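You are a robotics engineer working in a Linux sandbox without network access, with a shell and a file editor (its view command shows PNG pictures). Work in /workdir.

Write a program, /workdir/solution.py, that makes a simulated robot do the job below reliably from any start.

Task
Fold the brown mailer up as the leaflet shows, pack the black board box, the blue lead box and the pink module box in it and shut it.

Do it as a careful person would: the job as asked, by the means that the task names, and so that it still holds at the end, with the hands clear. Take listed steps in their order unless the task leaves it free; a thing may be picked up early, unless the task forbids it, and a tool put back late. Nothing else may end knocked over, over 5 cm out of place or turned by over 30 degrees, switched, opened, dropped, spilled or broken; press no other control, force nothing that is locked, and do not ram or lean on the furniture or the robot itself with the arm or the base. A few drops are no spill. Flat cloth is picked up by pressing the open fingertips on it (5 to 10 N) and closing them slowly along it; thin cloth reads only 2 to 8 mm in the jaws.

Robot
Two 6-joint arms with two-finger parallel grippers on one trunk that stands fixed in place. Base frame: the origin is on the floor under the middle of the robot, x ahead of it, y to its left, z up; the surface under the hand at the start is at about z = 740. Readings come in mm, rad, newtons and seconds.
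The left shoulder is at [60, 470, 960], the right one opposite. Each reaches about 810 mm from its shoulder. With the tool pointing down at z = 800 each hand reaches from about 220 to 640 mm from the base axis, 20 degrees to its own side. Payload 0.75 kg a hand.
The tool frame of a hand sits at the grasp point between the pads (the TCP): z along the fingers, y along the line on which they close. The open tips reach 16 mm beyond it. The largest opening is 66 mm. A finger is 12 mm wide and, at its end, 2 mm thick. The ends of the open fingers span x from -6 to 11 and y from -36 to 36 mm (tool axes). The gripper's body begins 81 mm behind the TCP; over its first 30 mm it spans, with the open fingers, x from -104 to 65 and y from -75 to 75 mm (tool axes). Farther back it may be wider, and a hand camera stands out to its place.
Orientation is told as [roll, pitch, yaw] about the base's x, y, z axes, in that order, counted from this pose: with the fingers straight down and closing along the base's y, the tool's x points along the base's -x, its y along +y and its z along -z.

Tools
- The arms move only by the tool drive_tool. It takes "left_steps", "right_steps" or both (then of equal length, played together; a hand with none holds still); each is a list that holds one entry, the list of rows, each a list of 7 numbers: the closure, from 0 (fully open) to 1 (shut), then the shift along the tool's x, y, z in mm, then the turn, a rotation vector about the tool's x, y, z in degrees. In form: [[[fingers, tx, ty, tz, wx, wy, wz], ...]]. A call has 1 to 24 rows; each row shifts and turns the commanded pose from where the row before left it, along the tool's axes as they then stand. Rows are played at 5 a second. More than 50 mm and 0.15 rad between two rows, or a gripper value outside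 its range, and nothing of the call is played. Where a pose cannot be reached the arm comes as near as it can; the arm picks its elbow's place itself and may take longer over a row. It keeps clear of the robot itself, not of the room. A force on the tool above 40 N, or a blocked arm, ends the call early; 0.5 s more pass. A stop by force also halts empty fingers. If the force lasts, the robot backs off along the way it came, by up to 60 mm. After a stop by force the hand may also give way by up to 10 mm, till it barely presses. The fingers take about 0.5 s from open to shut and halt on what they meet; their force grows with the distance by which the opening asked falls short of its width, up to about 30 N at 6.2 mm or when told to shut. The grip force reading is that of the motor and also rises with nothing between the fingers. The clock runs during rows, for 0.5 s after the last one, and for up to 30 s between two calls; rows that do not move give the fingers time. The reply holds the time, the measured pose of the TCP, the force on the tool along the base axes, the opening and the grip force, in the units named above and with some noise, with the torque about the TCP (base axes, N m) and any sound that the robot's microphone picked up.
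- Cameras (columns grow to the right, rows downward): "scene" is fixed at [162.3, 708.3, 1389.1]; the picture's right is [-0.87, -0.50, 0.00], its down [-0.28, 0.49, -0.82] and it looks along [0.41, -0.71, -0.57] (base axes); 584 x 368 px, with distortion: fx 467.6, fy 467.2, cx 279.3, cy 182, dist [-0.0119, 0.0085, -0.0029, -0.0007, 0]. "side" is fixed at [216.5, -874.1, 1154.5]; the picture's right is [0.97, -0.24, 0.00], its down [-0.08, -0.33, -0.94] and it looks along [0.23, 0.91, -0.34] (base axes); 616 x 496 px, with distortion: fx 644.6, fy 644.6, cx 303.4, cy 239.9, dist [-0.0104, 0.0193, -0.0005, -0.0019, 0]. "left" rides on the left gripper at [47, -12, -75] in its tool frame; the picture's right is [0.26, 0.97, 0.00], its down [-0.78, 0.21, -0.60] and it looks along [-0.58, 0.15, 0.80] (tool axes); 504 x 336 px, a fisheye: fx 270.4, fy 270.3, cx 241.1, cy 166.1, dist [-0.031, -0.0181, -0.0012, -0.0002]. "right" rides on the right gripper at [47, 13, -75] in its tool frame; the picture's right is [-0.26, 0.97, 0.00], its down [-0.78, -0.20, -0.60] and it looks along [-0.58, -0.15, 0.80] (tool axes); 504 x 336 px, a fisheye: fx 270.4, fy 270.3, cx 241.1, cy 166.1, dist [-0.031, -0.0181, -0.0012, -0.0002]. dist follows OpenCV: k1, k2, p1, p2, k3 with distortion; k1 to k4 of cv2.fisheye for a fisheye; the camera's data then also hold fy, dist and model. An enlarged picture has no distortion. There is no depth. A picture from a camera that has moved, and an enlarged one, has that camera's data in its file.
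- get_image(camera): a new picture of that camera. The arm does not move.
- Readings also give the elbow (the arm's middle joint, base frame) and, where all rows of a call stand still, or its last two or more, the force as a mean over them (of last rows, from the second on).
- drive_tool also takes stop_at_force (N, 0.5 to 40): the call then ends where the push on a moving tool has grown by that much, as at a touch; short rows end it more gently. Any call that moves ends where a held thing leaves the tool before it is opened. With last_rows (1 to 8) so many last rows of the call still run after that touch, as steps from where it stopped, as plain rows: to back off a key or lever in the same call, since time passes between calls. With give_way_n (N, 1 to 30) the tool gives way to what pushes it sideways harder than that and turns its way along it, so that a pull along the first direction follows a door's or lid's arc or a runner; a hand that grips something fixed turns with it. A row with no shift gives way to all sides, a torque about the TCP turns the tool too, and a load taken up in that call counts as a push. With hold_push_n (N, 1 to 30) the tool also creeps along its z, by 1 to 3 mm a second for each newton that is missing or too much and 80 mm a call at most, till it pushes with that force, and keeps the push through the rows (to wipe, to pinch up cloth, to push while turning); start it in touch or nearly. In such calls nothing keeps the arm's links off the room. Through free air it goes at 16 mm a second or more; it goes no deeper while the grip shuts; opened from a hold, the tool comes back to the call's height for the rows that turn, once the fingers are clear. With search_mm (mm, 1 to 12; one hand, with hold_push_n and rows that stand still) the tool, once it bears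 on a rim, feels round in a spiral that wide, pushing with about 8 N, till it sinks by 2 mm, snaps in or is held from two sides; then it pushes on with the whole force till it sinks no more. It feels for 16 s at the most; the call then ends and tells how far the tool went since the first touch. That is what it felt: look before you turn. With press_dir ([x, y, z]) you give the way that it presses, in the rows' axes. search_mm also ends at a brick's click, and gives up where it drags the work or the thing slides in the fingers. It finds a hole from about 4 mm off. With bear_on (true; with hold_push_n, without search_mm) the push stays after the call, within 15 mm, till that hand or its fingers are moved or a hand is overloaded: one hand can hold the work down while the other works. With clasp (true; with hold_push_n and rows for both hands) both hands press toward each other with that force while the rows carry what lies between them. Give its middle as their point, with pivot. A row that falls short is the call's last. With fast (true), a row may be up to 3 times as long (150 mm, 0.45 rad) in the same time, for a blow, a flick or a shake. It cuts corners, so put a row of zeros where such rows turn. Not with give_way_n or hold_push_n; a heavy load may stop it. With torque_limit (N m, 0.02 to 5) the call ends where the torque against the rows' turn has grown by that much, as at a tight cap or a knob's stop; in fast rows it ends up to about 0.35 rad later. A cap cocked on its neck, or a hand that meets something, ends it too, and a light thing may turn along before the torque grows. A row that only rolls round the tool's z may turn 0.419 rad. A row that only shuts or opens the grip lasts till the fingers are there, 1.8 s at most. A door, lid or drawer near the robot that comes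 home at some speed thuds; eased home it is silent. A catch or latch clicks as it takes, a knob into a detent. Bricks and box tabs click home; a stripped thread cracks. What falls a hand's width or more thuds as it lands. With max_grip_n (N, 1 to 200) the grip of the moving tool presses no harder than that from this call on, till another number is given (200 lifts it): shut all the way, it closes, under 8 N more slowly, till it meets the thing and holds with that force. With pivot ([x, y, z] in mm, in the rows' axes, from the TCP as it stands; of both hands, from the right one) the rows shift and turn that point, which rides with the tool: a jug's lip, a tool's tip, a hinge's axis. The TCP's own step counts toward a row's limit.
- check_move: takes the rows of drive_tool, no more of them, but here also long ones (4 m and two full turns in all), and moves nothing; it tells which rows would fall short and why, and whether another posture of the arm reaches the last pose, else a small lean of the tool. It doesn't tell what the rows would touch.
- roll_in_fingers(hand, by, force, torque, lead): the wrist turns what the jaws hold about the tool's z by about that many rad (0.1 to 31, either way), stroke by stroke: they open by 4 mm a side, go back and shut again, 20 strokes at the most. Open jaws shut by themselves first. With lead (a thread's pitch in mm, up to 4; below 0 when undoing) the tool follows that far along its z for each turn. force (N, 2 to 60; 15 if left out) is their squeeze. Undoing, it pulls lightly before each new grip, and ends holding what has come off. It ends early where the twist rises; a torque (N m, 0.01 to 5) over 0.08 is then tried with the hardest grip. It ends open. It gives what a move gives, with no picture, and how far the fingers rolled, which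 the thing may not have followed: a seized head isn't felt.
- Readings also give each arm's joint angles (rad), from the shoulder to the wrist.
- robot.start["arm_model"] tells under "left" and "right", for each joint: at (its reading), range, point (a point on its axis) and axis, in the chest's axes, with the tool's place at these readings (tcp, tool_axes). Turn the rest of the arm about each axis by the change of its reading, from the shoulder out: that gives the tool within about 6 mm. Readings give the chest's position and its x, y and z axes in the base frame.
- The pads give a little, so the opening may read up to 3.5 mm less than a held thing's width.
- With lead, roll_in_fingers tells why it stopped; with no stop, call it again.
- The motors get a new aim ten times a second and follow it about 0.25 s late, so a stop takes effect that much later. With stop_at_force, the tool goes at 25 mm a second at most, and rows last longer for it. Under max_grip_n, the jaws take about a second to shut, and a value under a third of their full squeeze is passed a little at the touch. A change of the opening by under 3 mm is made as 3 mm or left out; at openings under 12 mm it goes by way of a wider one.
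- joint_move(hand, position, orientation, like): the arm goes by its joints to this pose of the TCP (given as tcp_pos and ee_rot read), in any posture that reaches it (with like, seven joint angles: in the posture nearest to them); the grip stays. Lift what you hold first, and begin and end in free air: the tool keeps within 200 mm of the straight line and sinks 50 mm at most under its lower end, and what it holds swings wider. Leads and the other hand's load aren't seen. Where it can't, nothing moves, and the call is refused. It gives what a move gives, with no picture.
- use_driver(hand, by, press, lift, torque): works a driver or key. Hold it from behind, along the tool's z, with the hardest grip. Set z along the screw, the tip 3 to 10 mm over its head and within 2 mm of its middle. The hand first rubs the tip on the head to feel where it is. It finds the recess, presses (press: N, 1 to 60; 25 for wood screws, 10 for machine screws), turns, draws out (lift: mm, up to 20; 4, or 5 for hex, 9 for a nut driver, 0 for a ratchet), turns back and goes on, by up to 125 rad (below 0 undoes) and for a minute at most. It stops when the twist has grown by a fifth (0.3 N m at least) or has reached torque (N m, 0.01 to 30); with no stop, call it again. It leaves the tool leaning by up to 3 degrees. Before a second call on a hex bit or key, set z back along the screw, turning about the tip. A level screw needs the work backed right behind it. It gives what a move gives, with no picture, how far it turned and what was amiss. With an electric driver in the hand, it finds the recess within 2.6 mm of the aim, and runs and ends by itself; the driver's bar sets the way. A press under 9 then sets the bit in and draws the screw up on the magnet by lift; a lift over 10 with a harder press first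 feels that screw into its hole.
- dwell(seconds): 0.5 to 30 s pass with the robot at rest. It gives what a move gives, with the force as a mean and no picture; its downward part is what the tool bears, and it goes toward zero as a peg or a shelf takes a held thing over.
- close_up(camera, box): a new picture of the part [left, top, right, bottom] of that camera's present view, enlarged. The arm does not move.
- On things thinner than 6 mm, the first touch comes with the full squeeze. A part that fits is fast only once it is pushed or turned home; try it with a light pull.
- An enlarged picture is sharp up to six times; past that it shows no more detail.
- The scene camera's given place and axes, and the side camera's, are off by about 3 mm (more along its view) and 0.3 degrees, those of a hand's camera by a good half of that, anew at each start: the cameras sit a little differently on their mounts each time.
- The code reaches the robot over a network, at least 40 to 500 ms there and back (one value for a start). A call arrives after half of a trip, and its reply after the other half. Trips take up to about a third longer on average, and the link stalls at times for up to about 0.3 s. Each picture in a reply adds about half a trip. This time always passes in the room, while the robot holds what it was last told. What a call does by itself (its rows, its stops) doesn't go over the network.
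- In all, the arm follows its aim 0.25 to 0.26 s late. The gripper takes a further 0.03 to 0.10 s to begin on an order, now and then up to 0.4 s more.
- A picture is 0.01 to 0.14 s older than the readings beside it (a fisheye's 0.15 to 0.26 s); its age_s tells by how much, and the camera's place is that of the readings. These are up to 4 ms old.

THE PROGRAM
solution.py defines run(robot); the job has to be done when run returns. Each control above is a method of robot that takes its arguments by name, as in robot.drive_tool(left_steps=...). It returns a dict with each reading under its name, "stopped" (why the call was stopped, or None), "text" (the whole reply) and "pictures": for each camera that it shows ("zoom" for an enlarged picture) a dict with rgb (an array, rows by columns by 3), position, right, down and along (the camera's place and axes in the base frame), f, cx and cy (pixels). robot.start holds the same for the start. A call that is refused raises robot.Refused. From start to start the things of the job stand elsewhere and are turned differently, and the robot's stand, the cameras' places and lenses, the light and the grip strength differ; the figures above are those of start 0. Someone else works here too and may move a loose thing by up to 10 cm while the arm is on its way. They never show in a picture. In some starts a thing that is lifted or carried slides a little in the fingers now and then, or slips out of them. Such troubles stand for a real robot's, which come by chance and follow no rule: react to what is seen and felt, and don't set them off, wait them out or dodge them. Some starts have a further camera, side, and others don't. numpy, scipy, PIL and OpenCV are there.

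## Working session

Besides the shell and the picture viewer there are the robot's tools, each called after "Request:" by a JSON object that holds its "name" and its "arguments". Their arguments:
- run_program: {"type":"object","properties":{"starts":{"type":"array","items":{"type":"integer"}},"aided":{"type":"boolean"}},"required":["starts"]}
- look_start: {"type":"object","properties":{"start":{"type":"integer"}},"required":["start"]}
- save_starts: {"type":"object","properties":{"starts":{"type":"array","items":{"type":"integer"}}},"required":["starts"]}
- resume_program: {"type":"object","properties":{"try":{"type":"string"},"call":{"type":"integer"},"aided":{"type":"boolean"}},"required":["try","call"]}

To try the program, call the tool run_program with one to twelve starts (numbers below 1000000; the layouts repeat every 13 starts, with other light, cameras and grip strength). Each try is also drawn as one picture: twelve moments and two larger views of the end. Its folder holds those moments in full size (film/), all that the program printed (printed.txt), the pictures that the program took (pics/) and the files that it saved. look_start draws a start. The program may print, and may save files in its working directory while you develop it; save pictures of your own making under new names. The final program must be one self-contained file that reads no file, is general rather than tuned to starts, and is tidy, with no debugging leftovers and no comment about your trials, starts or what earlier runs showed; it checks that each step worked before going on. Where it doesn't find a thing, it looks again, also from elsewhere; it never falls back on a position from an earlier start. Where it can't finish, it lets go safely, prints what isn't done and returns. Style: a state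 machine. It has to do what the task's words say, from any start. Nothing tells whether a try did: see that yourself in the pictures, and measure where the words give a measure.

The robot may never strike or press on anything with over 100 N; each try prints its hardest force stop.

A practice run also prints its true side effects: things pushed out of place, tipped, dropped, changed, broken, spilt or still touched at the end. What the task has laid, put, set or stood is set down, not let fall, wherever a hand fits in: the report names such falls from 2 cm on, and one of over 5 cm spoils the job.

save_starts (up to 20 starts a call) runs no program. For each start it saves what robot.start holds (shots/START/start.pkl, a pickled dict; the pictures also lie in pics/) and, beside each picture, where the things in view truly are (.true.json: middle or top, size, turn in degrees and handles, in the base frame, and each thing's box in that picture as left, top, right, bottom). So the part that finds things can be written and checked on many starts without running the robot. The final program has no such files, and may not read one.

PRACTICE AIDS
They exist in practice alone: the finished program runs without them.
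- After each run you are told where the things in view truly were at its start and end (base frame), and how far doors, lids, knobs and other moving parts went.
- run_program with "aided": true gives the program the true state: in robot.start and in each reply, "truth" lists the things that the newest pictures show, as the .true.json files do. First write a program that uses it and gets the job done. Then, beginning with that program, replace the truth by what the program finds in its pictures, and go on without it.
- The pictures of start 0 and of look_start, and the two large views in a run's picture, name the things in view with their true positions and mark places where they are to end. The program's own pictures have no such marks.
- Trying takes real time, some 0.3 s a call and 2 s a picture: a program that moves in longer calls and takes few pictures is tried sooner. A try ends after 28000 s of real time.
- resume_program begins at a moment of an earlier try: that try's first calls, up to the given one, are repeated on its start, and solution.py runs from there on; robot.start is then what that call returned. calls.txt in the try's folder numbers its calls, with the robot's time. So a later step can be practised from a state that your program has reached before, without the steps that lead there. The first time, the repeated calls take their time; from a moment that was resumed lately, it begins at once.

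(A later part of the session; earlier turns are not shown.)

View /workdir/tmp/m1.png

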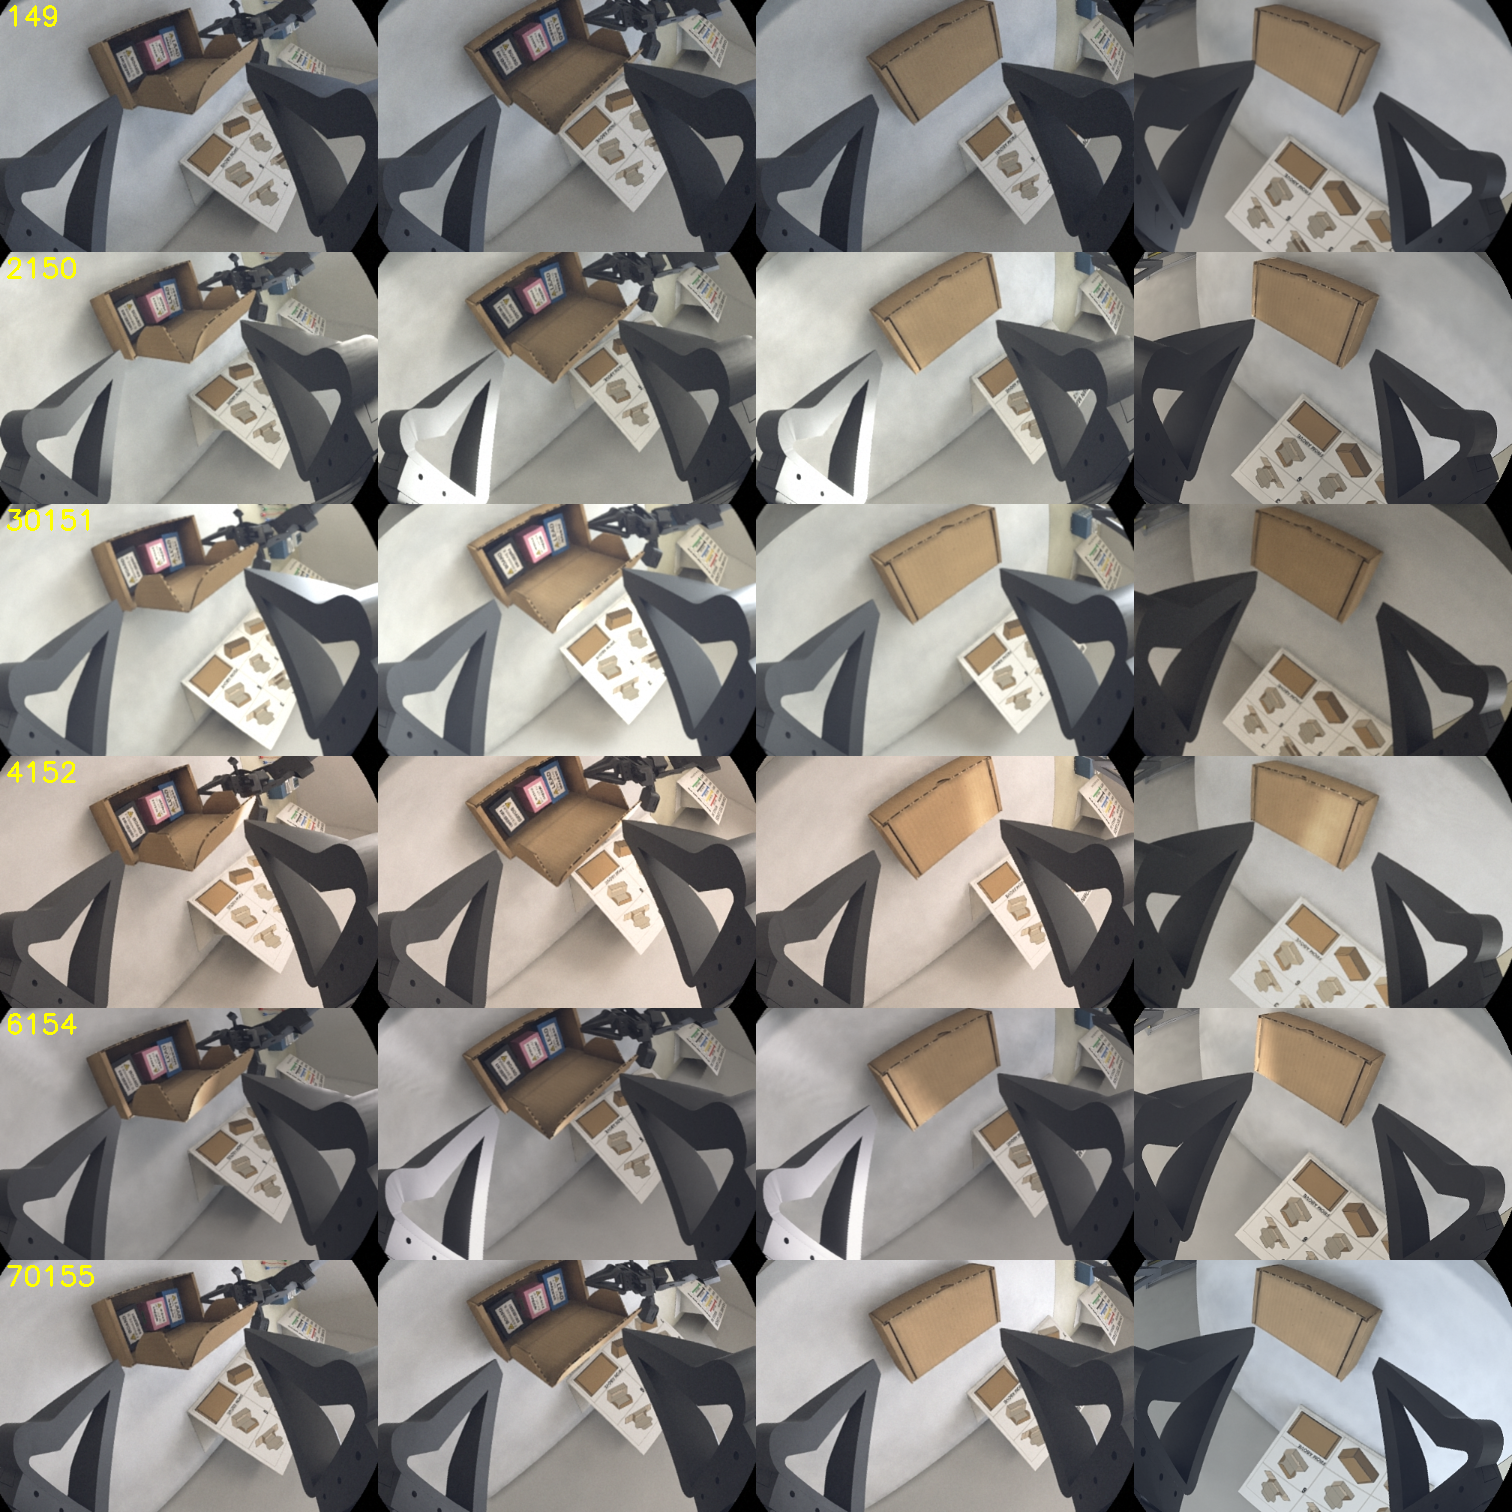

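View /workdir/tmp/m2.png

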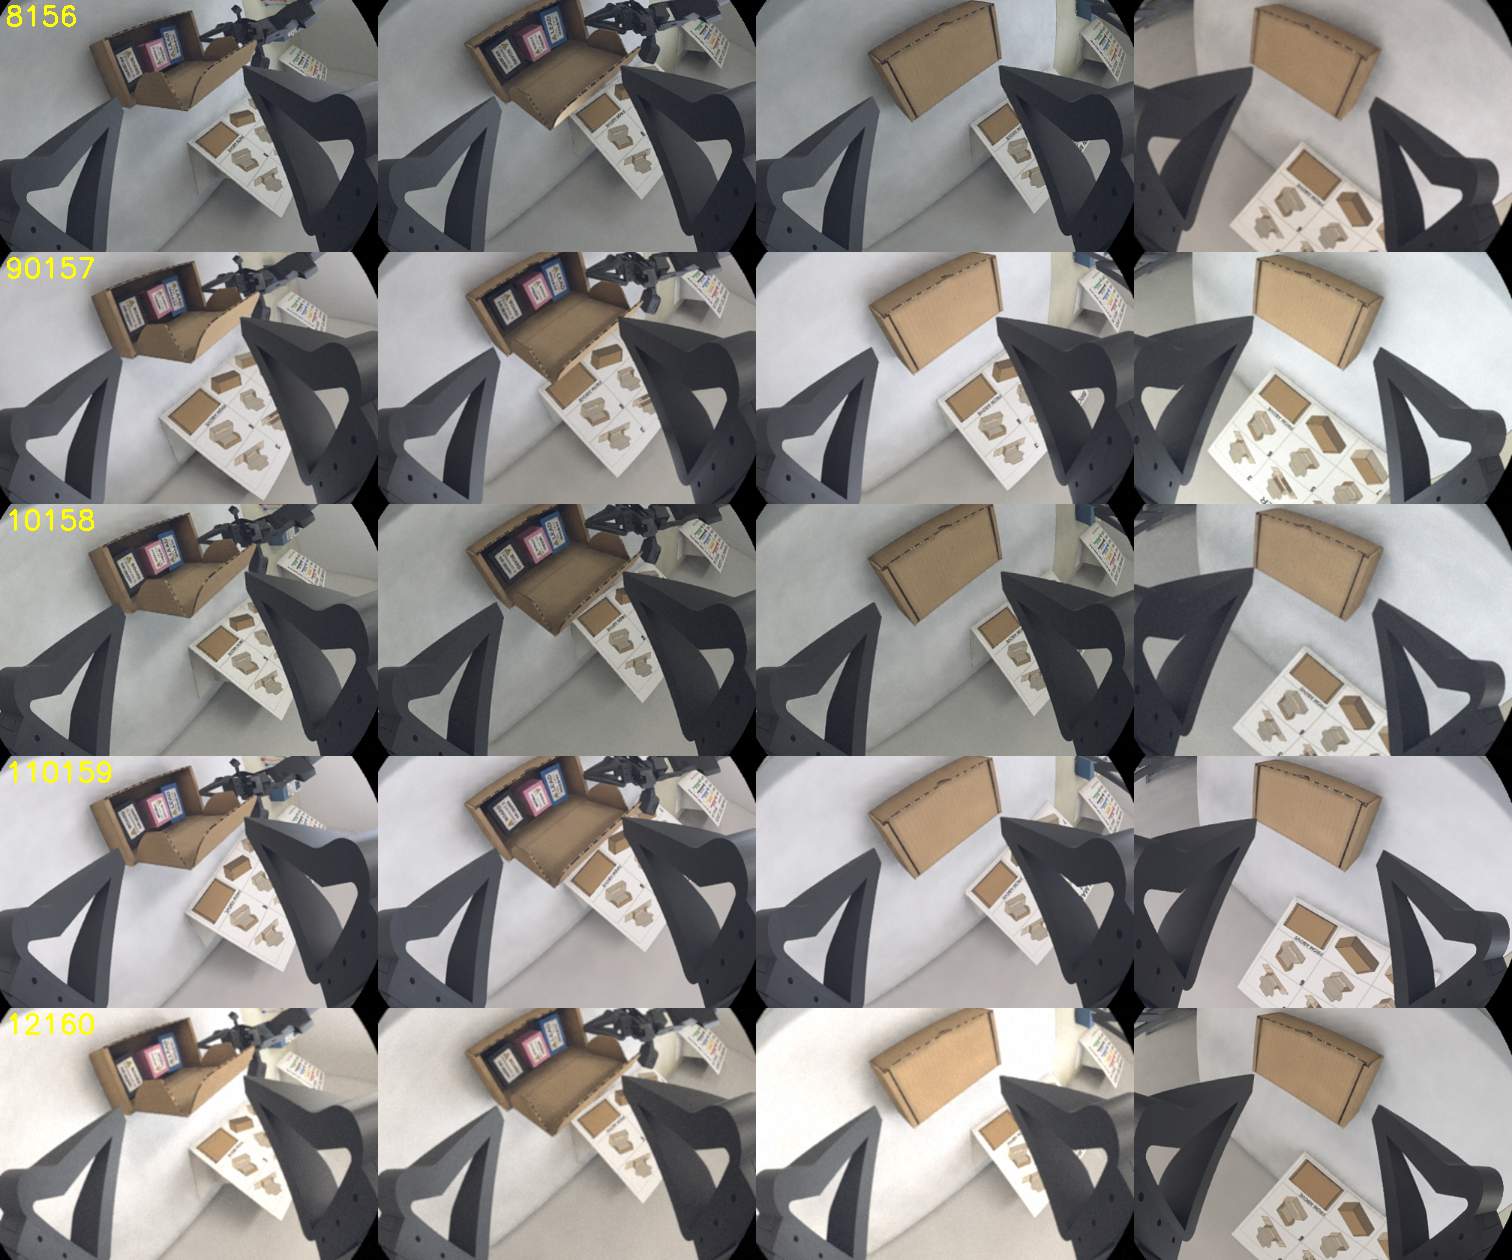

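```bash
cd /workdir; cat parts/30_motion.py
```

```text
# ---------------------------------------------------------------- arms

TIP = 16.0      # from the TCP to the fingertips
WRIST = 216.0   # from the fingertips back to the wrist
REACH = 604.0   # from the shoulder to the wrist, at the most
JAW = 33.0      # from the TCP to one open finger


class Trouble(Exception):
    """A step did not go as meant."""


class Goal:
    """A waypoint of the fingertips, in the base frame. What is left out stays as it is.

    finger picks a point beside the middle, force is what the tips are to push with,
    pace is the mm per row and rows the least number of rows."""

    def __init__(self, point=None, axes=None, shift=(0, 0, 0), grip=None, force=None,
                 finger=0.0, pace=30.0, rows=1):
        self.point, self.axes, self.shift, self.finger = point, axes, shift, finger
        self.grip, self.force, self.pace, self.rows = grip, force, pace, rows


class Arm:
    """One soft arm: its joints as read, as aimed at, and the pose that is commanded."""

    STIFFNESS = np.array([43.0, 265.0, 227.0, 10.0, 37.0, 10.4])    # N m per rad
    DEAD_BAND = np.radians([0.1, 0.08, 0.1, 0.25, 0.2, 0.5])

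    def __init__(self, start, hand):
        self.kin = Kinematics(start, hand)
        self.q = self.kin.home
        self.offsets, self.sense, self.grip = np.zeros(6), np.zeros(6), 0.0
        self.let_be()

    def let_be(self):
        """Take the place where the arm stands as its aim and command."""
        self.aim, self.command = self.q, self.kin.forward(self.q)
        self.force, self.trim = np.zeros(3), np.zeros(6)

    def pose(self, q=None):
        """The true fingertip point and tool axes."""
        tcp, axes = self.kin.forward((self.q if q is None else q) + self.offsets)
        return tcp + TIP * axes[:, 2], axes

    def lag(self):
        return self.pose()[0] - self.pose(self.aim)[0]

    def make_up_sag(self):
        """In free air: command the hand higher from now on, if it hangs too low."""
        tcp, axes = self.command
        self.command = (tcp + np.clip(self.lag()[2] + 1.5, -9, 0) * UP, axes)

    def solve(self, tip, axes, q):
        q, miss = self.kin.inverse(tip - TIP * axes[:, 2], axes, q + self.offsets)
        return q - self.offsets, miss

    def spare_reach(self, tip, axes):
        """By how many mm the wrist stays inside its reach at this pose."""
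        wrist = tip - WRIST * axes[:, 2]
        return REACH - np.linalg.norm(wrist - self.kin.chain(self.q)[2][1])

    def ease(self, tip, axes):
        """How well a pose suits the arm; below zero it is too near a joint's stop, the end of
        the reach or the straight wrist."""
        seeds = ([*self.kin.home[:5], spin] for spin in (0, -2, 2))
        q, miss = min((self.solve(tip, axes, np.array(q)) for q in seeds), key=lambda found: found[1])
        to_stop = np.abs(self.kin.limits - q[:, None]).min()
        return min(self.spare_reach(tip, axes), 150 * (q[4] - 0.3), 200 * (to_stop - 0.08)) - miss

    def plan(self, goals):
        """Joint angles, grip and force, row by row."""
        steps = [(self.aim, self.grip, self.force)]
        for goal in goals:
            steps += self.leg(goal, *steps[-1])
        return steps[1:]

    def leg(self, goal, q, grip, force):
        """The rows to one goal; the wrist spins the long way round if its stop is in the way."""
        tip, axes = self.pose(q)
        start = tip + goal.finger * axes[:, 1]
        way = (start if goal.point is None else goal.point) + goal.shift - start
        change = np.eye(3) if goal.axes is None else axes.T @ goal.axes
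        tilt = unit(np.cross(UP, change[:, 2])) * np.arccos(np.clip(change[2, 2], -1, 1))
        spin = to_rotvec(from_rotvec(-tilt) @ change)[2]
        gain = np.zeros(3) if goal.force is None else goal.force - force
        grip = grip if goal.grip is None else goal.grip
        paths = []
        for spin in (spin, spin - np.copysign(2 * np.pi, spin)):
            count = int(np.ceil(max(goal.rows, np.linalg.norm(way) / goal.pace,
                                    np.linalg.norm([*tilt, spin]) / 0.105)))
            steps, joints, worst = [], q, 0.0
            for part in np.arange(1, count + 1) / count:
                now = axes @ from_rotvec(tilt * part) @ from_rotvec(spin * part * UP)
                joints, miss = self.solve(start + way * part - goal.finger * now[:, 1], now, joints)
                steps.append((joints, grip, force + gain * part))
                worst = max(worst, miss)
            if worst < 6:
                return steps
            if miss < 6:
                paths.append((worst, steps))
        if not paths:
            raise Trouble(f"the place {np.round(start + way)} is out of reach")
        return min(paths, key=lambda path: path[0])[1]

    def lead(self, q, force):
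        """How far the joints must be commanded ahead to beat friction and to push."""
        tcp, axes, points, joints = self.kin.chain(q + self.offsets)
        torque = np.cross(joints, tcp + TIP * axes[:, 2] - points) @ force / 1000
        shoulder = np.interp(np.hypot(*(tcp - points[1])[:2]), [330, 600], [0.5, 1.3])
        friction = np.where(self.sense > 0, [0.3, 0.45, 0.35, 0.2, 0.15, 0.2],
                            [0.3, shoulder, 0.4, 0.2, 0.15, 0.2])
        return torque / self.STIFFNESS + np.radians(friction) * self.sense + self.trim

    def row(self, q, grip, force):
        self.sense = np.clip(self.sense + (q - self.aim) / np.radians(0.1), -1, 1)
        self.aim, self.grip, self.force = q, grip, force
        (tcp, axes), (new_tcp, new_axes) = self.command, self.kin.forward(q + self.lead(q, force))
        shift, swing = axes.T @ (new_tcp - tcp), to_rotvec(axes.T @ new_axes)
        scale = 1 / max(1, np.linalg.norm(shift) / 49.5, np.linalg.norm(swing) / 0.149)
        self.command = (tcp + axes @ shift * scale, axes @ from_rotvec(swing * scale))
        return [float(grip), *(shift * scale).tolist(), *np.degrees(swing * scale).tolist()]

    def correct(self):
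        """Lead on the joints that stick short of their aim."""
        miss = self.aim - self.q
        off = np.abs(miss) > self.DEAD_BAND
        onward = np.sign(miss) == np.sign(self.sense)
        self.trim = np.where(off, (self.trim + 0.8 * miss) * onward, self.trim)
        self.sense = np.where(off, np.sign(miss), self.sense)
        return [(self.aim, self.grip, self.force)]


class Body:
    """Both arms, moved along waypoints."""

    def __init__(self, robot):
        self.robot, self.reply, self.clicks = robot, robot.start, 0
        self.arms = {hand: Arm(robot.start, hand) for hand in HANDS}

    def move(self, ways, settle=False, **options):
        """ways gives a list of goals for each hand that is to move; they run together."""
        plans = {hand: self.arms[hand].plan(goals) for hand, goals in ways.items()}
        for hand in ways:
            self.arms[hand].trim = np.zeros(6)
        self.play(plans, **options)
        for _ in range(3 if settle else 0):
            lagging = [hand for hand in ways if np.linalg.norm(self.arms[hand].lag()) > 1.2]
            if lagging:
                self.play({hand: self.arms[hand].correct() for hand in lagging})

    def play(self, plans, carrying=False, **options):
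        """Send the rows. Card that slips from between the fingers ends a call; unless
        something is being carried, the rest of the rows follow."""
        first, length = 0, max(map(len, plans.values()))
        while first < length:
            indices = range(first, min(first + 24, length))
            steps = {hand + "_steps": [[self.arms[hand].row(*plan[min(i, len(plan) - 1)])
                                        for i in indices]] for hand, plan in plans.items()}
            self.reply = self.robot.drive_tool(**steps, **options)
            for hand, arm in self.arms.items():
                arm.q = np.array(self.reply[hand + "_joint angles"])[Kinematics.JOINTS]
            self.clicks += self.reply["text"].count("click")
            stopped = self.reply["stopped"]
            if not stopped and "out of reach" not in self.reply["text"]:
                first += 24
                continue
            for hand in HANDS if stopped else plans:
                arm = self.arms[hand]
                plans.setdefault(hand, [(arm.aim, arm.grip, arm.force)])
                arm.let_be()
            slip = re.search(r"row (\d+).*left the tool", stopped or "")
            if carrying or not slip:
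                raise Trouble(f"the arm was stopped: {stopped or 'out of reach'}")
            first = min(first + max(1, int(slip[1])), length - 1)

    def gap(self, hand):
        return self.reply[hand + "_finger_gap"]

    def load(self, hand):
        """How hard a hand presses down."""
        return self.reply[hand + "_ft_force"][2]


# ---------------------------------------------------------------- cameras

class Eyes:
    """Takes pictures and knows how far each camera sits from its given place."""

    def __init__(self, robot, body):
        self.robot, self.body, self.arms = robot, body, body.arms
        self.fixed = {name: dict(view, rgb=None, shape=view["rgb"].shape[1::-1])
                      for name, view in robot.start["pictures"].items() if name in ("scene", "side")}
        self.nudges = {name: np.zeros(6) for name in [*HANDS, *self.fixed]}
        self.white = {}

    def shoot(self, name, middle=None):
        """A picture. That of a fixed camera is enlarged round the middle, if one is given."""
        if name in self.fixed and middle is not None:
            whole = self.fixed[name]
            reach = 290 * whole["f"] / np.linalg.norm(middle - whole["position"]) * np.array([1, 0.75])
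            box = np.clip(project(whole, middle) + [-reach, reach], 0, whole["shape"]).astype(int)
            if (box[1] - box[0]).min() > 40:
                reply = self.robot.close_up(camera=name, box=box.ravel().tolist())
                return dict(reply["pictures"]["zoom"], name=name)
        view = dict(self.robot.get_image(camera=name)["pictures"][name], name=name)
        if name in HANDS:
            arm = self.arms[name]
            view.update(q=arm.q, hidden=hidden_pixels(view, *arm.kin.forward(arm.q), self.body.gap(name)))
        return view

    def learn_colours(self, views):
        for name in {view["name"] for view in views}:
            found = [table_colour(view) for view in views if view["name"] == name]
            found = [colour for colour in found if colour is not None]
            self.white[name] = np.median(found, 0) if found else np.full(3, 180.0)
        for view in views:
            view["colours"] = balanced(view, self.white[view["name"]])

    def placed(self, view):
        """A picture with its camera's true place."""
        cam = nudged_camera(view, self.nudges[view["name"]])
        if view["name"] not in HANDS:
            return cam
        arm = self.arms[view["name"]]
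        tcp, axes = arm.kin.forward(view["q"])
        true_tcp, true_axes = arm.kin.forward(view["q"] + arm.offsets)
        rot = true_axes @ axes.T
        return moved_camera(cam, rot, true_tcp - rot @ tcp)

    def look(self, *names, middle=None):
        views = [self.shoot(name, middle) for name in names]
        return [self.placed(dict(view, colours=balanced(view, self.white[view["name"]])))
                for view in views]

    def calibrate(self, views, mailer):
        """Fit the blank's place, the joints' offsets and the cameras' mounts to the pictures."""
        def model(x):
            blocks = x[3:].reshape(-1, 6)
            for hand, block in zip(HANDS, blocks):
                self.arms[hand].offsets = np.radians(block)
            self.nudges = dict(zip(self.nudges, blocks[2:]))
            return [self.placed(view) for view in views], mailer.changed(PLACE, x)

        spreads = ([15, 15, 4] + [1.5, 0.5, 0.6, 3, 0.7, 3] * 2 + ([1.7] * 3 + [0.18] * 3) * 2
                   + [3, 3, 6, 0.3, 0.3, 0.3] * len(self.fixed))
        x, _, agree = fit_contours(model, spreads, [40, 40, 30, 20, 12, 6, 4, 3])
        return model(x)[1], agree
```

```bash
cd /workdir; cat parts/70_states.py; cat dev/mk.py; cat dev/harness.py
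```

```text
# ---------------------------------------------------------------- the state machine

class Job(Folding, Packing, Closing):
    """Each state does one step and looks at what came of it. The next state is the first
    step that, by what was seen, is not yet done; after trouble it is "recover"."""

    TRIES = {"survey": 3, "search": 12, "centre": 10, "side_wall": 5, "pack": 7, "recover": 30}

    AT_BOX_PLACE = ("ears", "side_wall", "pack", "wing", "lid")

    def __init__(self, robot):
        super().__init__(robot)
        self.tries, self.watched = {}, []
        self.clicked, self.packed = dict.fromkeys(HANDS, 0), set()

    def work(self, state=("survey",)):
        """Go from state to state; gives the state at which it gave up, or None."""
        while state:
            mark(self,state)
            self.tries[state] = self.tried(*state) + 1
            if self.tries[state] > self.TRIES.get(state[0], 4):
                return state
            try:
                getattr(self, "do_" + state[0])(*state[1:])
                state = self.next_state()
            except (Trouble, ValueError, self.body.robot.Refused) as trouble:
                print("trouble:", trouble)
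                oops(self,trouble)
                state = ("recover",)

    def tried(self, *state):
        return self.tries.get(state, 0)

    def next_state(self):
        if self.mailer is None:
            return ("survey",)
        if self.lost():
            return ("search",)
        state = self.next_fold() or self.next_box() or self.next_lid_step()
        if state and state[0] in self.AT_BOX_PLACE and self.has_strayed(self.tried(*state)):
            return ("clear", self.held.name) if self.held else ("centre", BOX_PLACE)
        return state

    def next_fold(self):
        open_sides = [hand for hand in ("right", "left") if not self.is_locked(hand)]
        if self.packed or not open_sides:
            return None
        if self.in_the_way():
            return "clear", (self.held or self.in_the_way()[0]).name
        if max(self.angle(hand, "outer", "rim", "inner") for hand in HANDS) < 10:
            state = self.next_wall()
            if state:
                return state
        for hand in open_sides:
            if self.open_ears(hand) and self.angle(hand, "outer") < 20:
                return "ears", hand
        return "side_wall", open_sides[0]

    def next_wall(self):
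        angles = self.mailer.angles
        if angles["back"] < 84 - 2 * self.tried("back_wall") and angles["front"] < 60:
            if not self.is_at(BACK_WALL_PLACE):
                return "centre", BACK_WALL_PLACE
            return ("handle",) if angles["back"] < 15 and angles["right wing"] < 25 else ("back_wall",)
        if not self.is_at(BOX_PLACE):
            return "centre", BOX_PLACE
        ears = max(self.angle(hand, "front ear") for hand in HANDS)
        if ears < 30 and angles["front"] < 93 - 2 * self.tried("front_wall"):
            return ("front_wall",)

    def next_box(self):
        for name in PACKING:
            if name not in self.packed and not self.is_in_place(name):
                return "pack", name
            self.packed.add(name)

    def next_lid_step(self):
        """A wing that stands short of square would land on the side wall."""
        if self.mailer.angles["lid"] < 45:
            for hand in ("right", "left"):
                if self.angle(hand, "wing") < 87 + self.tried("lid") - self.tried("wing", hand):
                    return "wing", hand
        if self.mailer.angles["lid"] < 86:
            return ("lid",)

    def has_strayed(self, tries):
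        """Whether the mailer is far from its place, and has sides by which to draw it back.
        Less is allowed for a step that has been tried before."""
        return not self.is_at(BOX_PLACE, max(0, 14 - 7 * tries)) and all(
            self.is_locked(hand) or self.angle(hand, "outer") < 10 for hand in HANDS)

    def is_at(self, place, slack=0):
        slack += self.tried("centre", place)
        miss = np.abs([self.mailer.x - place[0], self.mailer.y - place[1], wrap(self.mailer.heading)])
        return (miss < [9 + slack, 12 + slack, 3.5 + slack / 2]).all()

    def is_in_place(self, name):
        item, slack = self.items[name], 4 * self.tried("pack", name) ** 2
        miss = self.mailer.to_local(item.centre)[1] - PACKING[name]
        twist = wrap(item.heading - self.mailer.heading, 180)
        return not self.held and self.is_inside(item) and max(abs(miss), abs(twist)) < 8 + slack

    def open_ears(self, hand):
        return [wall for wall in ("front", "back")
                if self.angle(hand, wall + " ear") < 80 - 3 * self.tried("ears", hand)]

    def is_locked(self, hand):
        """An outer wall that is not locked springs open."""
        return self.angle(hand, "outer") > 84 and self.clicked[hand] + self.tried("side_wall", hand) > 2

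    def watch(self, *creases, hands=HANDS):
        """Name the creases that the step will change."""
        self.watched = [name for name in CREASES
                        if any(name == sided(hand, crease) for hand in hands for crease in creases)]

    def do_recover(self):
        if self.held:
            with suppress(Trouble):
                self.check_grip()
        self.withdraw_both()
        if self.mailer:
            self.inspect(self.watched, [OTHER[self.held.hand]] if self.held else HANDS)

    def do_survey(self):
        self.survey()

    def do_search(self):
        self.find_items()

    def do_clear(self, name):
        self.watch()
        self.pick(name)
        self.park()
        if not self.in_the_way():
            self.inspect()

    def do_centre(self, place):
        self.watch()
        self.slide(*place, 0)
        self.inspect()

    def do_handle(self):
        self.watch("wing", hands=["right"])
        self.raise_wing()
        self.inspect(self.watched)

    def do_back_wall(self):
        self.watch("front", "back", "lid", "back ear", "wing")
        if self.mailer.angles["front"] < 12 and self.mailer.angles["back"] < 15:
            self.hold("left", -74, 60, (-20, 15, 2))
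            self.take_wing()
            self.start_front_crease()
            self.inspect(["front"], ["left"], target=(-60, 0, 10))
            if self.mailer.angles["front"] < 12:
                raise Trouble("the front wall has stayed flat")
        else:
            self.take_wing()
        self.fold_back_wall()
        self.inspect(self.watched)

    def do_front_wall(self):
        self.watch("front", "back", "front ear")
        self.fold_front_wall()
        self.inspect(self.watched)

    def do_ears(self, hand):
        self.watch("front", "back", "front ear", "back ear", hands=[hand])
        self.reach_in(OTHER[hand], -2, 15, (0, 21, 9, 190), down=LIGHT_HOLD + 2)
        self.move({hand: [self.at(hand, -60, 190, 110, (0, 30, 0, -30), grip=1.0)]})
        for wall in self.open_ears(hand):
            self.fold_ear(hand, wall, EAR_REACH - 4 * min(self.tried("ears", hand) - 1, 2))
        self.move({hand: [self.at(hand, -60, 210, 130, (0, 20))]})
        self.reach_out(OTHER[hand])
        self.inspect(self.watched)

    def do_side_wall(self, hand):
        self.watch("outer", "rim", "inner", hands=[hand])
        self.reach_in(OTHER[hand], -2, 45 if hand == "right" else 41, (0, 19, 9, 190))
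        if self.angle(hand, "outer", "rim", "inner") < 12:
            self.start_flap(hand)
            self.inspect(self.watched, [hand], **FLAP_VIEWS)
            if self.angle(hand, "outer", "rim", "inner") < 10:
                raise Trouble("the side flap has stayed flat")
        if self.angle(hand, "outer") < 30:
            self.raise_side_wall(hand)
            self.inspect(self.watched, [hand], **FLAP_VIEWS)
            if self.angle(hand, "outer") < 30:
                raise Trouble("the side wall has not come up")
        clicks = self.body.clicks
        self.roll_side_wall(hand)
        self.lock_side_wall(hand)
        self.seat_side_wall(hand)
        self.clicked[hand] += self.body.clicks - clicks
        self.reach_out(OTHER[hand])
        self.inspect([hand + " outer", "front", "back"] if self.clicked[hand] >= 2 else self.watched)

    def do_pack(self, name):
        self.watch()
        if len(self.packed) == 2 and not self.held and not self.is_inside(self.items[name]):
            self.spread(self.items[name].hand)
        self.pick(name)
        self.put(PACKING[name] + (0, 0, -4, 4)[(self.tried("pack", name) - 1) % 4])
        self.inspect()

    def do_wing(self, hand):
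        self.watch("lid", "wing", hands=[hand])
        self.hold_contents(OTHER[hand])
        self.fold_wing(hand, WING_BEND + 4 * (self.tried("wing", hand) - 1))
        self.leave_contents(OTHER[hand])
        self.inspect(self.watched, **LID_VIEWS)

    def do_lid(self):
        self.watch("lid", "tuck")
        self.hold_rim("left")
        if self.mailer.angles["tuck"] < 45:
            self.crease_tuck()
            self.inspect(self.watched, ["right"], **LID_VIEWS)
            if self.mailer.angles["tuck"] < 45:
                raise Trouble("the tuck flap has stayed straight")
        self.watch("lid", "tuck", "wing")
        self.tuck_in()
        self.inspect(["lid", "tuck"])

    def give_up(self, state):
        """Put back a box that is held, clear the hands and tell what is left to do."""
        if self.held:
            with suppress(Trouble, self.body.robot.Refused):
                item = self.held
                self.carry(80, *(self.at_item(item, item.grip_height + z) for z in (80, 14)))
                self.set_down(self.at_item(item, item.grip_height), 16)
        self.withdraw_both()
        left_out = [name for name in PACKING if name not in self.packed]
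        print(f"Not done: the step {' '.join(map(str, state))} failed. The mailer is not shut",
              f"and these boxes are not packed: {', '.join(left_out)}." if left_out else "yet.")


def run(robot):
    job = Job(robot)
    failed = job.work()
    if failed:
        job.give_up(failed)
    else:
        print("The mailer is folded, packed and shut.")
#!/usr/bin/env python3
# mk.py [run mark] < experiment
import sys,glob,base64,zlib,pickle
src=''.join(open(f).read() for f in sorted(glob.glob('/workdir/parts/*.py')))+open('/workdir/dev/harness.py').read()
res=''
if len(sys.argv)>2:
    f=glob.glob(f'/workdir/runs/{sys.argv[1]}*/mark_{sys.argv[2]}.pk')[0]; raw=open(f,'rb').read()
    res=base64.b64encode(zlib.compress(raw)).decode(); print(f.split('/')[-2],'call',pickle.loads(raw)[0])
exp=sys.stdin.read(); open('/workdir/tmp/exp.py','w').write(exp)
out=src+f'RESUME={res!r}\n'+exp; compile(out,'s','exec'); open('/workdir/solution.py','w').write(out)


# ======== development harness
import pickle, base64, zlib, copy, os, time, traceback
DRY=False
np.set_printoptions(precision=1, suppress=True, linewidth=170)
def log(*a):
    if not DRY:
        with open('log.txt','a') as f: print(*a,file=f)
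class Tap:
    def __init__(s, robot, n=0): s._r=robot; s.n=n; s.start=robot.start; s.Refused=robot.Refused; s.truth={}; s.fresh={}; s.film=0; s.t=0
    def __getattr__(s, k):
        def f(**kw):
            r=getattr(s._r,k)(**kw); s.n+=1; s.t=r.get('time',s.t)
            if k=='dwell': s.fresh={}
            if r.get('truth'): s.truth={t['name']:t for t in r['truth']}; s.fresh.update(s.truth)
            if k=='drive_tool':
                extra=[l for l in r['text'].split('\n') if l and not l.startswith(('left_','right_','chest','time','left joints','right joints','stops so far'))]
                if extra: log('   !',s.n,[e[:150] for e in extra])
            return r
        return f
def short(n): return ''.join(w[0] for w in n.split()).upper() if ' ' in n else n
TN={'brown mailer '+k:v for k,v in {'front wall':'front','back wall':'back','lid':'lid','tuck flap':'tuck'}.items()}
for _s in HANDS:
    for k,v in {'front ear':'front ear','back ear':'back ear','outer wall':'outer','wall top':'rim','inner wall':'inner','lid wing':'wing','wing':'wing'}.items(): TN[f'brown mailer {_s} {k}']=f'{_s} {v}'
CEN={'back':(85.3,0),'lid':(169.5,0),'tuck':(249,0),'front':(-85.3,0)}
for _s,_g in SIGN.items(): CEN.update({f'{_s} {k}':(u,_g*v) for k,(u,v) in {'back ear':(84.5,124.5),'front ear':(-84.5,124.5),'wing':(168,115),'outer':(0,132.3),'rim':(0,164.7),'inner':(0,196.3)}.items()})
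def infer(A,T,m):
    C={TN.get(n,n):np.array(t['centre']) for n,t in T.items() if 'now' in t}
    def chain(n): return [] if n=='floor' else [n]+chain(PANELS[n][0])
    miss=sorted({k for n in C if n in CEN for k in chain(n)}-set(A))
    if not miss: return
    def res(x):
        f=Mailer(*m['centre'][:2],m['yaw']+90,{**dict.fromkeys(CREASES,0),**{k:v for k,v in A.items() if k in CEN},**dict(zip(miss,x))},m['centre'][2]-1.5).frames()
        return np.concatenate([f[n][0]@[*CEN[n],1.5]+f[n][1]-c for n,c in C.items() if n in CEN]+[x*.003])
    A.update(zip(miss,least_squares(res,np.full(len(miss),50.)).x))
def true_state(T):
    m=T.get('brown mailer'); A={TN[n]:t['now'] for n,t in T.items() if 'now' in t and n in TN}
    if m: infer(A,T,m)
    return m,A
def told(m,A): return f"{(*m['centre'],wrap(m['yaw']+90),m['tilt']) if m else None} "+' '.join(f"{short(n)}={a:.0f}" for n,a in sorted(A.items()) if abs(a)>2.5)
def see(j, tag='', at=(0,0,50), size=520, cam='side', save=True):
    tap=j.body.robot
    if DRY or not AIDED or not SEE: return
    if cam not in j.cams: cam='scene'
    c=j.cams[cam]; d=j.mailer.to_base(at)-c['position']; z=d@c['along']
    u=c['cx']+c['f']*(d@c['right'])/z; v=c['cy']+c['f']*(d@c['down'])/z; w=c['f']*size/z/2; H,W=c['shape']; h=w*H/W
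    try: p=tap.close_up(camera=cam,box=[int(b) for b in [max(0,u-w),max(0,v-h),min(W,u+w),min(H,v+h)]])['pictures']['zoom']
    except tap.Refused: return
    if save: cv2.imwrite(f's{tap.film:02d}.png',p['rgb'][:,:,::-1]); tap.film+=1
    log('  T',tap.film-1 if save else '',tag,told(*true_state(tap.truth)))
def say(j, hand, tag='', finger=0.):
    a=j.arms[hand]; p,R=a.pose(); M=j.mailer.axes
    log('    ',tag,hand[0],j.mailer.to_local(p+R[:,1]*finger*SIGN[hand]),'lag',a.lag()@M,'F',np.array(j.body.reply[hand+'_ft_force'])@M,'gap',j.body.gap(hand))
def packed(views): return [dict({k:v for k,v in c.items() if k not in('rgb','colours','hidden')},**({'hid':np.packbits(c['hidden'])} if 'hidden' in c else {}),png=cv2.imencode('.png',c['rgb'])[1]) for c in views]
def note(j,tag,*a,views=None,**more):
    log(tag,*a); tap=j.body.robot
    if views and not DRY: pickle.dump(dict(tag=tag,views=packed(views),white=j.eyes.white,truth=dict(tap.fresh),mailer=vars(j.mailer),job=plain(j),**more),open(f'look{tap.n:04d}.pk','wb'))
def plain(o):
    if isinstance(o,(Body,Eyes,Arm,Kinematics,Mailer,Job,Item)): return ('@',type(o).__name__,{k:plain(v) for k,v in vars(o).items() if k not in('robot','move') and not(k in('arms','body') and isinstance(o,Eyes)) and not(k=='arms' and isinstance(o,Job))})
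    if isinstance(o,dict): return {k:plain(v) for k,v in o.items() if k not in('pictures','rgb','colours','truth')}
    return o
def revive(o):
    if isinstance(o,tuple) and len(o)==3 and isinstance(o[0],str) and o[0]=='@':
        c=globals()[o[1]]; x=c.__new__(c); vars(x).update(revive(o[2])); return x
    if isinstance(o,dict): return {k:revive(v) for k,v in o.items()}
    return o
class Stop(Exception): pass
UNTIL=None
def mark(j, state):
    n=j.body.robot.n; tag='_'.join(str(s if isinstance(s,str) else s[0]) for s in state)+str(j.tried(*state)+1)
    if not DRY: pickle.dump((n,dict(job=plain(j),state=state)),open(f'mark_{tag}.pk','wb')); log('MARK',tag,n,f't={j.body.robot.t:.0f}')
    j.trail=getattr(j,'trail',[])+[tag]
    if UNTIL and tag.startswith(UNTIL): raise Stop(tag)
def oops(j,e):
    log('TROUBLE',e,[f.name for f in traceback.extract_tb(e.__traceback__)][1:])
    if DRY: raise e
def before(j,views,creases):
    tap=j.body.robot
    if DRY: return
    tap.seen=dict(tap.fresh); tap.fresh={}
    pickle.dump(dict(tag='LOOK',views=packed(views),white=j.eyes.white,truth=tap.seen,mailer=copy.deepcopy(vars(j.mailer)),creases=list(creases)),open(f'look{tap.n:04d}.pk','wb'))
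def after(j,creases):
    tap=j.body.robot; m=j.mailer
    if DRY: return
    t,A=true_state(tap.seen); e=''
    if t: e=f"err {m.x-t['centre'][0]:.1f} {m.y-t['centre'][1]:.1f} {wrap(m.heading-t['yaw']-90):.1f}"
    log('LOOK',tap.n,f'{m.x:.0f} {m.y:.0f} {m.heading:.1f}',e,*[f"{short(c)}={m.angles[c]:.0f}"+(f"({A[c]:.0f})" if c in A else '') for c in creases],'|',*[f"{short(n)}={a:.0f}" for n,a in sorted(A.items()) if abs(a)>2.5 and n not in creases and abs(a-m.angles[n])>3])
    if t and j.tried('pack','black'):
        tm=Mailer(*t['centre'][:2],t['yaw']+90); log('  items',*[f"{n.split()[0]} {tm.to_local(i['centre'])} {wrap(i['yaw']-tm.heading,180):.0f} t{i['tilt']}" for n,i in tap.seen.items() if n.split()[0] in SIZES and 'box' in n and abs(tm.to_local(i['centre'])[1])<110])
def inbox(j,hand,name):
    if not DRY: vs=j.eyes.look(hand); note(j,'inbox',name,titem(j,name),views=vs); find_item(vs,name)
def run(robot):
    j=begin(robot); t=time.time(); j.trail=[]
    try:
        failed=j.work(STATE)
        if failed: j.give_up(failed)
        else: print('ALL DONE')
    except Stop: pass
    print(' '.join(t for t in j.trail if not t.endswith('1') and not t.startswith('centre')),'..',j.trail[-1]); log('real',time.time()-t)
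STATE=('survey',)
def begin(robot):
    global AIDED,STATE
    AIDED='truth' in robot.start or bool(RESUME)
    if RESUME:
        n,st=pickle.loads(zlib.decompress(base64.b64decode(RESUME))); j=revive(st['job']); STATE=st['state']; tap=Tap(robot,n)
        j.body.robot=j.eyes.robot=tap; j.arms=j.eyes.arms=j.body.arms; j.move=j.body.move; j.eyes.body=j.body; j.packed=set(j.packed); j.pinning=None
        for i in j.items.values():
            if i and not hasattr(i,'floor'): i.floor=TABLE
        return j
    j=Job(Tap(robot)); j.cams={k:dict({a:b for a,b in v.items() if a!='rgb'},shape=v['rgb'].shape[:2]) for k,v in robot.start['pictures'].items()}
    return j
SEE=False; AIDED=True
def titem(j,name,_=0):
    for n,t in j.body.robot.truth.items():
        if n.startswith(name): return 'true',t['centre'],t['yaw'],t['tilt']
```

```bash
cd /workdir; sed -n 55,100p runs/120_start50153/calls.txt | cut -c1-160; ls runs/120_start50153/pics | grep png | sed -n 30,75p | tr '\n' ' '; cat dev/mont.py
```

```text
55 61.8 s drive_tool
56 64.1 s drive_tool
57 65.0 s drive_tool
58 66.0 s drive_tool
59 66.9 s drive_tool
60 68.8 s drive_tool
61 70.3 s drive_tool
62 71.6 s drive_tool
63 74.5 s drive_tool
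64 78.2 s drive_tool
65 79.2 s drive_tool
66 79.4 s get_image
67 81.2 s drive_tool
68 82.1 s drive_tool
69 83.0 s drive_tool
70 83.2 s get_image
71 84.7 s drive_tool
72 90.3 s drive_tool
73 92.2 s drive_tool
74 92.4 s get_image
75 92.8 s get_image
76 93.0 s get_image
77 93.3 s get_image
78 95.8 s drive_tool
79 96.0 s get_image
80 96.3 s get_image
81 96.6 s get_image
82 96.9 s get_image
83 99.8 s drive_tool
84 100.0 s get_image
85 100.3 s get_image
86 100.7 s get_image
87 101.0 s get_image
88 104.5 s drive_tool
89 104.7 s get_image
90 105.0 s get_image
91 105.3 s get_image
92 105.6 s get_image
93 109.0 s drive_tool
94 109.2 s get_image
95 109.5 s get_image
96 109.9 s get_image
97 110.2 s get_image
98 113.5 s drive_tool
99 113.7 s get_image
100 114.0 s get_image
050_left.png 078_right.png 083_right.png 088_left.png 089_right.png 090_scene.png 091_side.png 093_left.png 094_right.png 095_scene.png 096_side.png 098_left.png 099_right.png 100_scene.png 101_side.png 103_left.png 104_right.png 105_scene.png 106_side.png 108_left.png 109_right.png 110_scene.png 111_side.png 113_left.png 114_right.png 115_scene.png 116_side.png 124_left.png 125_right.png 128_left.png 129_right.png 130_zoom.png 131_zoom.png 133_left.png 134_right.png 135_scene.png 136_side.png 138_left.png 139_right.png 140_scene.png 141_side.png 143_left.png 144_right.png 145_scene.png 146_side.png 148_left.png import sys,cv2,numpy as np,glob,os
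# usage: mont.py cols width files...
cols=int(sys.argv[1]); W=int(sys.argv[2]); fs=[]
for a in sys.argv[3:]: fs+=sorted(glob.glob(a))
ims=[]
for f in fs:
    i=cv2.imread(f); i=cv2.resize(i,(W,int(i.shape[0]*W/i.shape[1])),interpolation=cv2.INTER_AREA if W<i.shape[1] else cv2.INTER_CUBIC)
    cv2.putText(i,os.path.basename(f)[:-4],(4,14),0,0.5,(0,255,255),1); ims.append(i)
rows=[]
for a in range(0,len(ims),cols):
    r=ims[a:a+cols]; H=max(i.shape[0] for i in r)
    r=[np.pad(i,((0,H-i.shape[0]),(0,0),(0,0))) for i in r]+[np.zeros((H,W,3),np.uint8)]*(cols-len(r))
    rows.append(np.hstack(r))
cv2.imwrite('/workdir/tmp/m.png',np.vstack(rows))
```

```bash
cd /workdir; P=runs/120_start50153/pics; python3 dev/mont.py 3 500 $P/078_right.png $P/083_right.png $P/089_right.png $P/090_scene.png $P/091_side.png $P/094_right.png $P/099_right.png $P/104_right.png runs/120_start50153/film/01_90s.png; cat parts/10_geometry.py | sed -n 1,140p
```

```text
"""Folds the mailer, packs the three boxes in it and shuts it.

The blank is fitted to the pictures as a model of hinged panels, which also tells where the
hands and cameras truly are. One hand pins the card while the other folds; each crease is
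overbent and kept so for a while. Job, at the end of the file, is the state machine.
"""

import re
from contextlib import suppress

import cv2
import numpy as np
from scipy.optimize import least_squares
from scipy.spatial.transform import Rotation

HANDS = ("left", "right")
SIGN = {"left": 1, "right": -1}
OTHER = {"left": "right", "right": "left"}
TABLE = 740.0
UP = np.array([0.0, 0.0, 1.0])
DOWNWARD = np.diag([-1.0, 1.0, -1.0])


# ---------------------------------------------------------------- geometry

def unit(v):
    v = np.asarray(v, float)
    return v / (np.linalg.norm(v, axis=-1, keepdims=True) + 1e-12)


def sind(a):
    return np.sin(np.radians(a))


def cosd(a):
    return np.cos(np.radians(a))


def wrap(a, period=360.0):
    return (a + period / 2) % period - period / 2


def from_rotvec(v):
    t = np.linalg.norm(v)
    if t < 1e-12:
        return np.eye(3)
    x, y, z = np.asarray(v) / t
    k = np.array([[0, -z, y], [z, 0, -x], [-y, x, 0]])
    return np.eye(3) + np.sin(t) * k + (1 - np.cos(t)) * k @ k


def to_rotvec(m):
    return Rotation.from_matrix(m).as_rotvec()


def turn(axis, degrees):
    return from_rotvec(unit(axis) * np.radians(degrees))


def attitude(hand, yaw=0.0, lean=0.0, pitch=0.0, roll=0.0):
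    """Tool axes, told for the left hand and mirrored for the right. From pointing down, roll
    spins the tool, pitch swings the fingers ahead, lean swings them inward, and yaw turns all
    that about the vertical."""
    s = SIGN[hand]
    return (turn(UP, s * yaw) @ turn([-s, 0, 0], lean) @ turn([0, -1, 0], pitch)
            @ turn(UP, s * roll) @ DOWNWARD)


class Kinematics:
    """The six turning joints of one arm, from robot.start["arm_model"]."""

    JOINTS = [0, 1, 3, 4, 5, 6]

    def __init__(self, start, hand):
        model = start["arm_model"][hand]
        chest = np.array([0.0, 0.0, round(start["chest position"][2])])
        self.home = np.array(model["at"])[self.JOINTS]
        self.limits = np.array(model["range"])[self.JOINTS]
        self.limits[2, 0] = np.radians(15)      # the elbow is never stretched right out
        self.points = np.array(model["point"])[self.JOINTS] + chest
        self.axes = unit(np.array(model["axis"])[self.JOINTS])
        self.tcp = np.array(model["tcp"]) + chest
        self.tool = Rotation.from_matrix(np.array(model["tool_axes"]).T).as_matrix()

    def chain(self, q):
        """TCP, tool axes, and each joint's point and axis."""
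        rot, shift, points, axes = np.eye(3), np.zeros(3), [], []
        for point, axis, angle in zip(self.points, self.axes, q - self.home):
            points.append(rot @ point + shift)
            axes.append(rot @ axis)
            step = from_rotvec(axis * angle)
            shift = shift + rot @ (point - step @ point)
            rot = rot @ step
        return rot @ self.tcp + shift, rot @ self.tool, np.array(points), np.array(axes)

    def forward(self, q):
        return self.chain(q)[:2]

    def inverse(self, p, rot, q):
        """The joint angles nearest to q for a pose, and the miss in mm."""
        q = np.array(q, float)
        for _ in range(40):
            here, axes_now, points, axes = self.chain(q)
            miss = np.r_[p - here, 200 * to_rotvec(rot @ axes_now.T)]
            if np.abs(miss).max() < 0.02:
                break
            jac = np.vstack([np.cross(axes, here - points).T, 200 * axes.T])
            step = np.linalg.solve(jac.T @ jac + 4 * np.eye(6), jac.T @ miss)
            step *= min(1.0, 0.4 / (np.abs(step).max() + 1e-12))
            q = np.clip(q + step, self.limits[:, 0] + 0.03, self.limits[:, 1] - 0.03)
        return q, float(np.linalg.norm(miss))


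# ---------------------------------------------------------------- the mailer
# Its frame lies on the table under the middle of the floor panel: u toward the
# lid, v to the left, z up. Panels are given as they lie in the flat blank.

CARD = 3.0
WALL_U, WALL_V = 56.5, 103.2
EAR_V, RIM_V, INNER_V, EDGE_V = 100.0, 161.4, 168.0, 225.0
LID_U, TUCK_U, WING_V = 114.5, 224.5, 91.5


def mirrored(half):
    return half + [(u, -v) for u, v in half[::-1] if v]


def make_panels():
    """name: (parent, a point of the crease, its axis, outline)."""
    panels = {
        "floor": (None, None, None, mirrored([(-WALL_U, WALL_V), (WALL_U, WALL_V)])),
        "front": ("floor", (-WALL_U, 0), (0, 1), mirrored(
            [(-104, 0), (-107, 7.4), (-114.5, 10.5), (-114.5, 100.5), (-WALL_U, 100.5)])),
        "back": ("floor", (WALL_U, 0), (0, -1), mirrored([(WALL_U, 100.5), (LID_U, 100.5)])),
        "lid": ("back", (LID_U, 0), (0, -1), mirrored([(LID_U, 93), (225.5, 93)])),
        "tuck": ("lid", (TUCK_U, 0), (0, -1), mirrored(
            [(TUCK_U, 88.5), (255, 88.5), (263, 87), (270.5, 82), (275.5, 75), (277, 66)])),
    }
    ear = [(59.5, EAR_V), (59.5, 149), (64, 153), (97, 153), (111, 128), (112.5, EAR_V)]
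    wing = [(116, WING_V), (116, 95), (122, 108), (132, 120), (146, 132), (162, 141),
```

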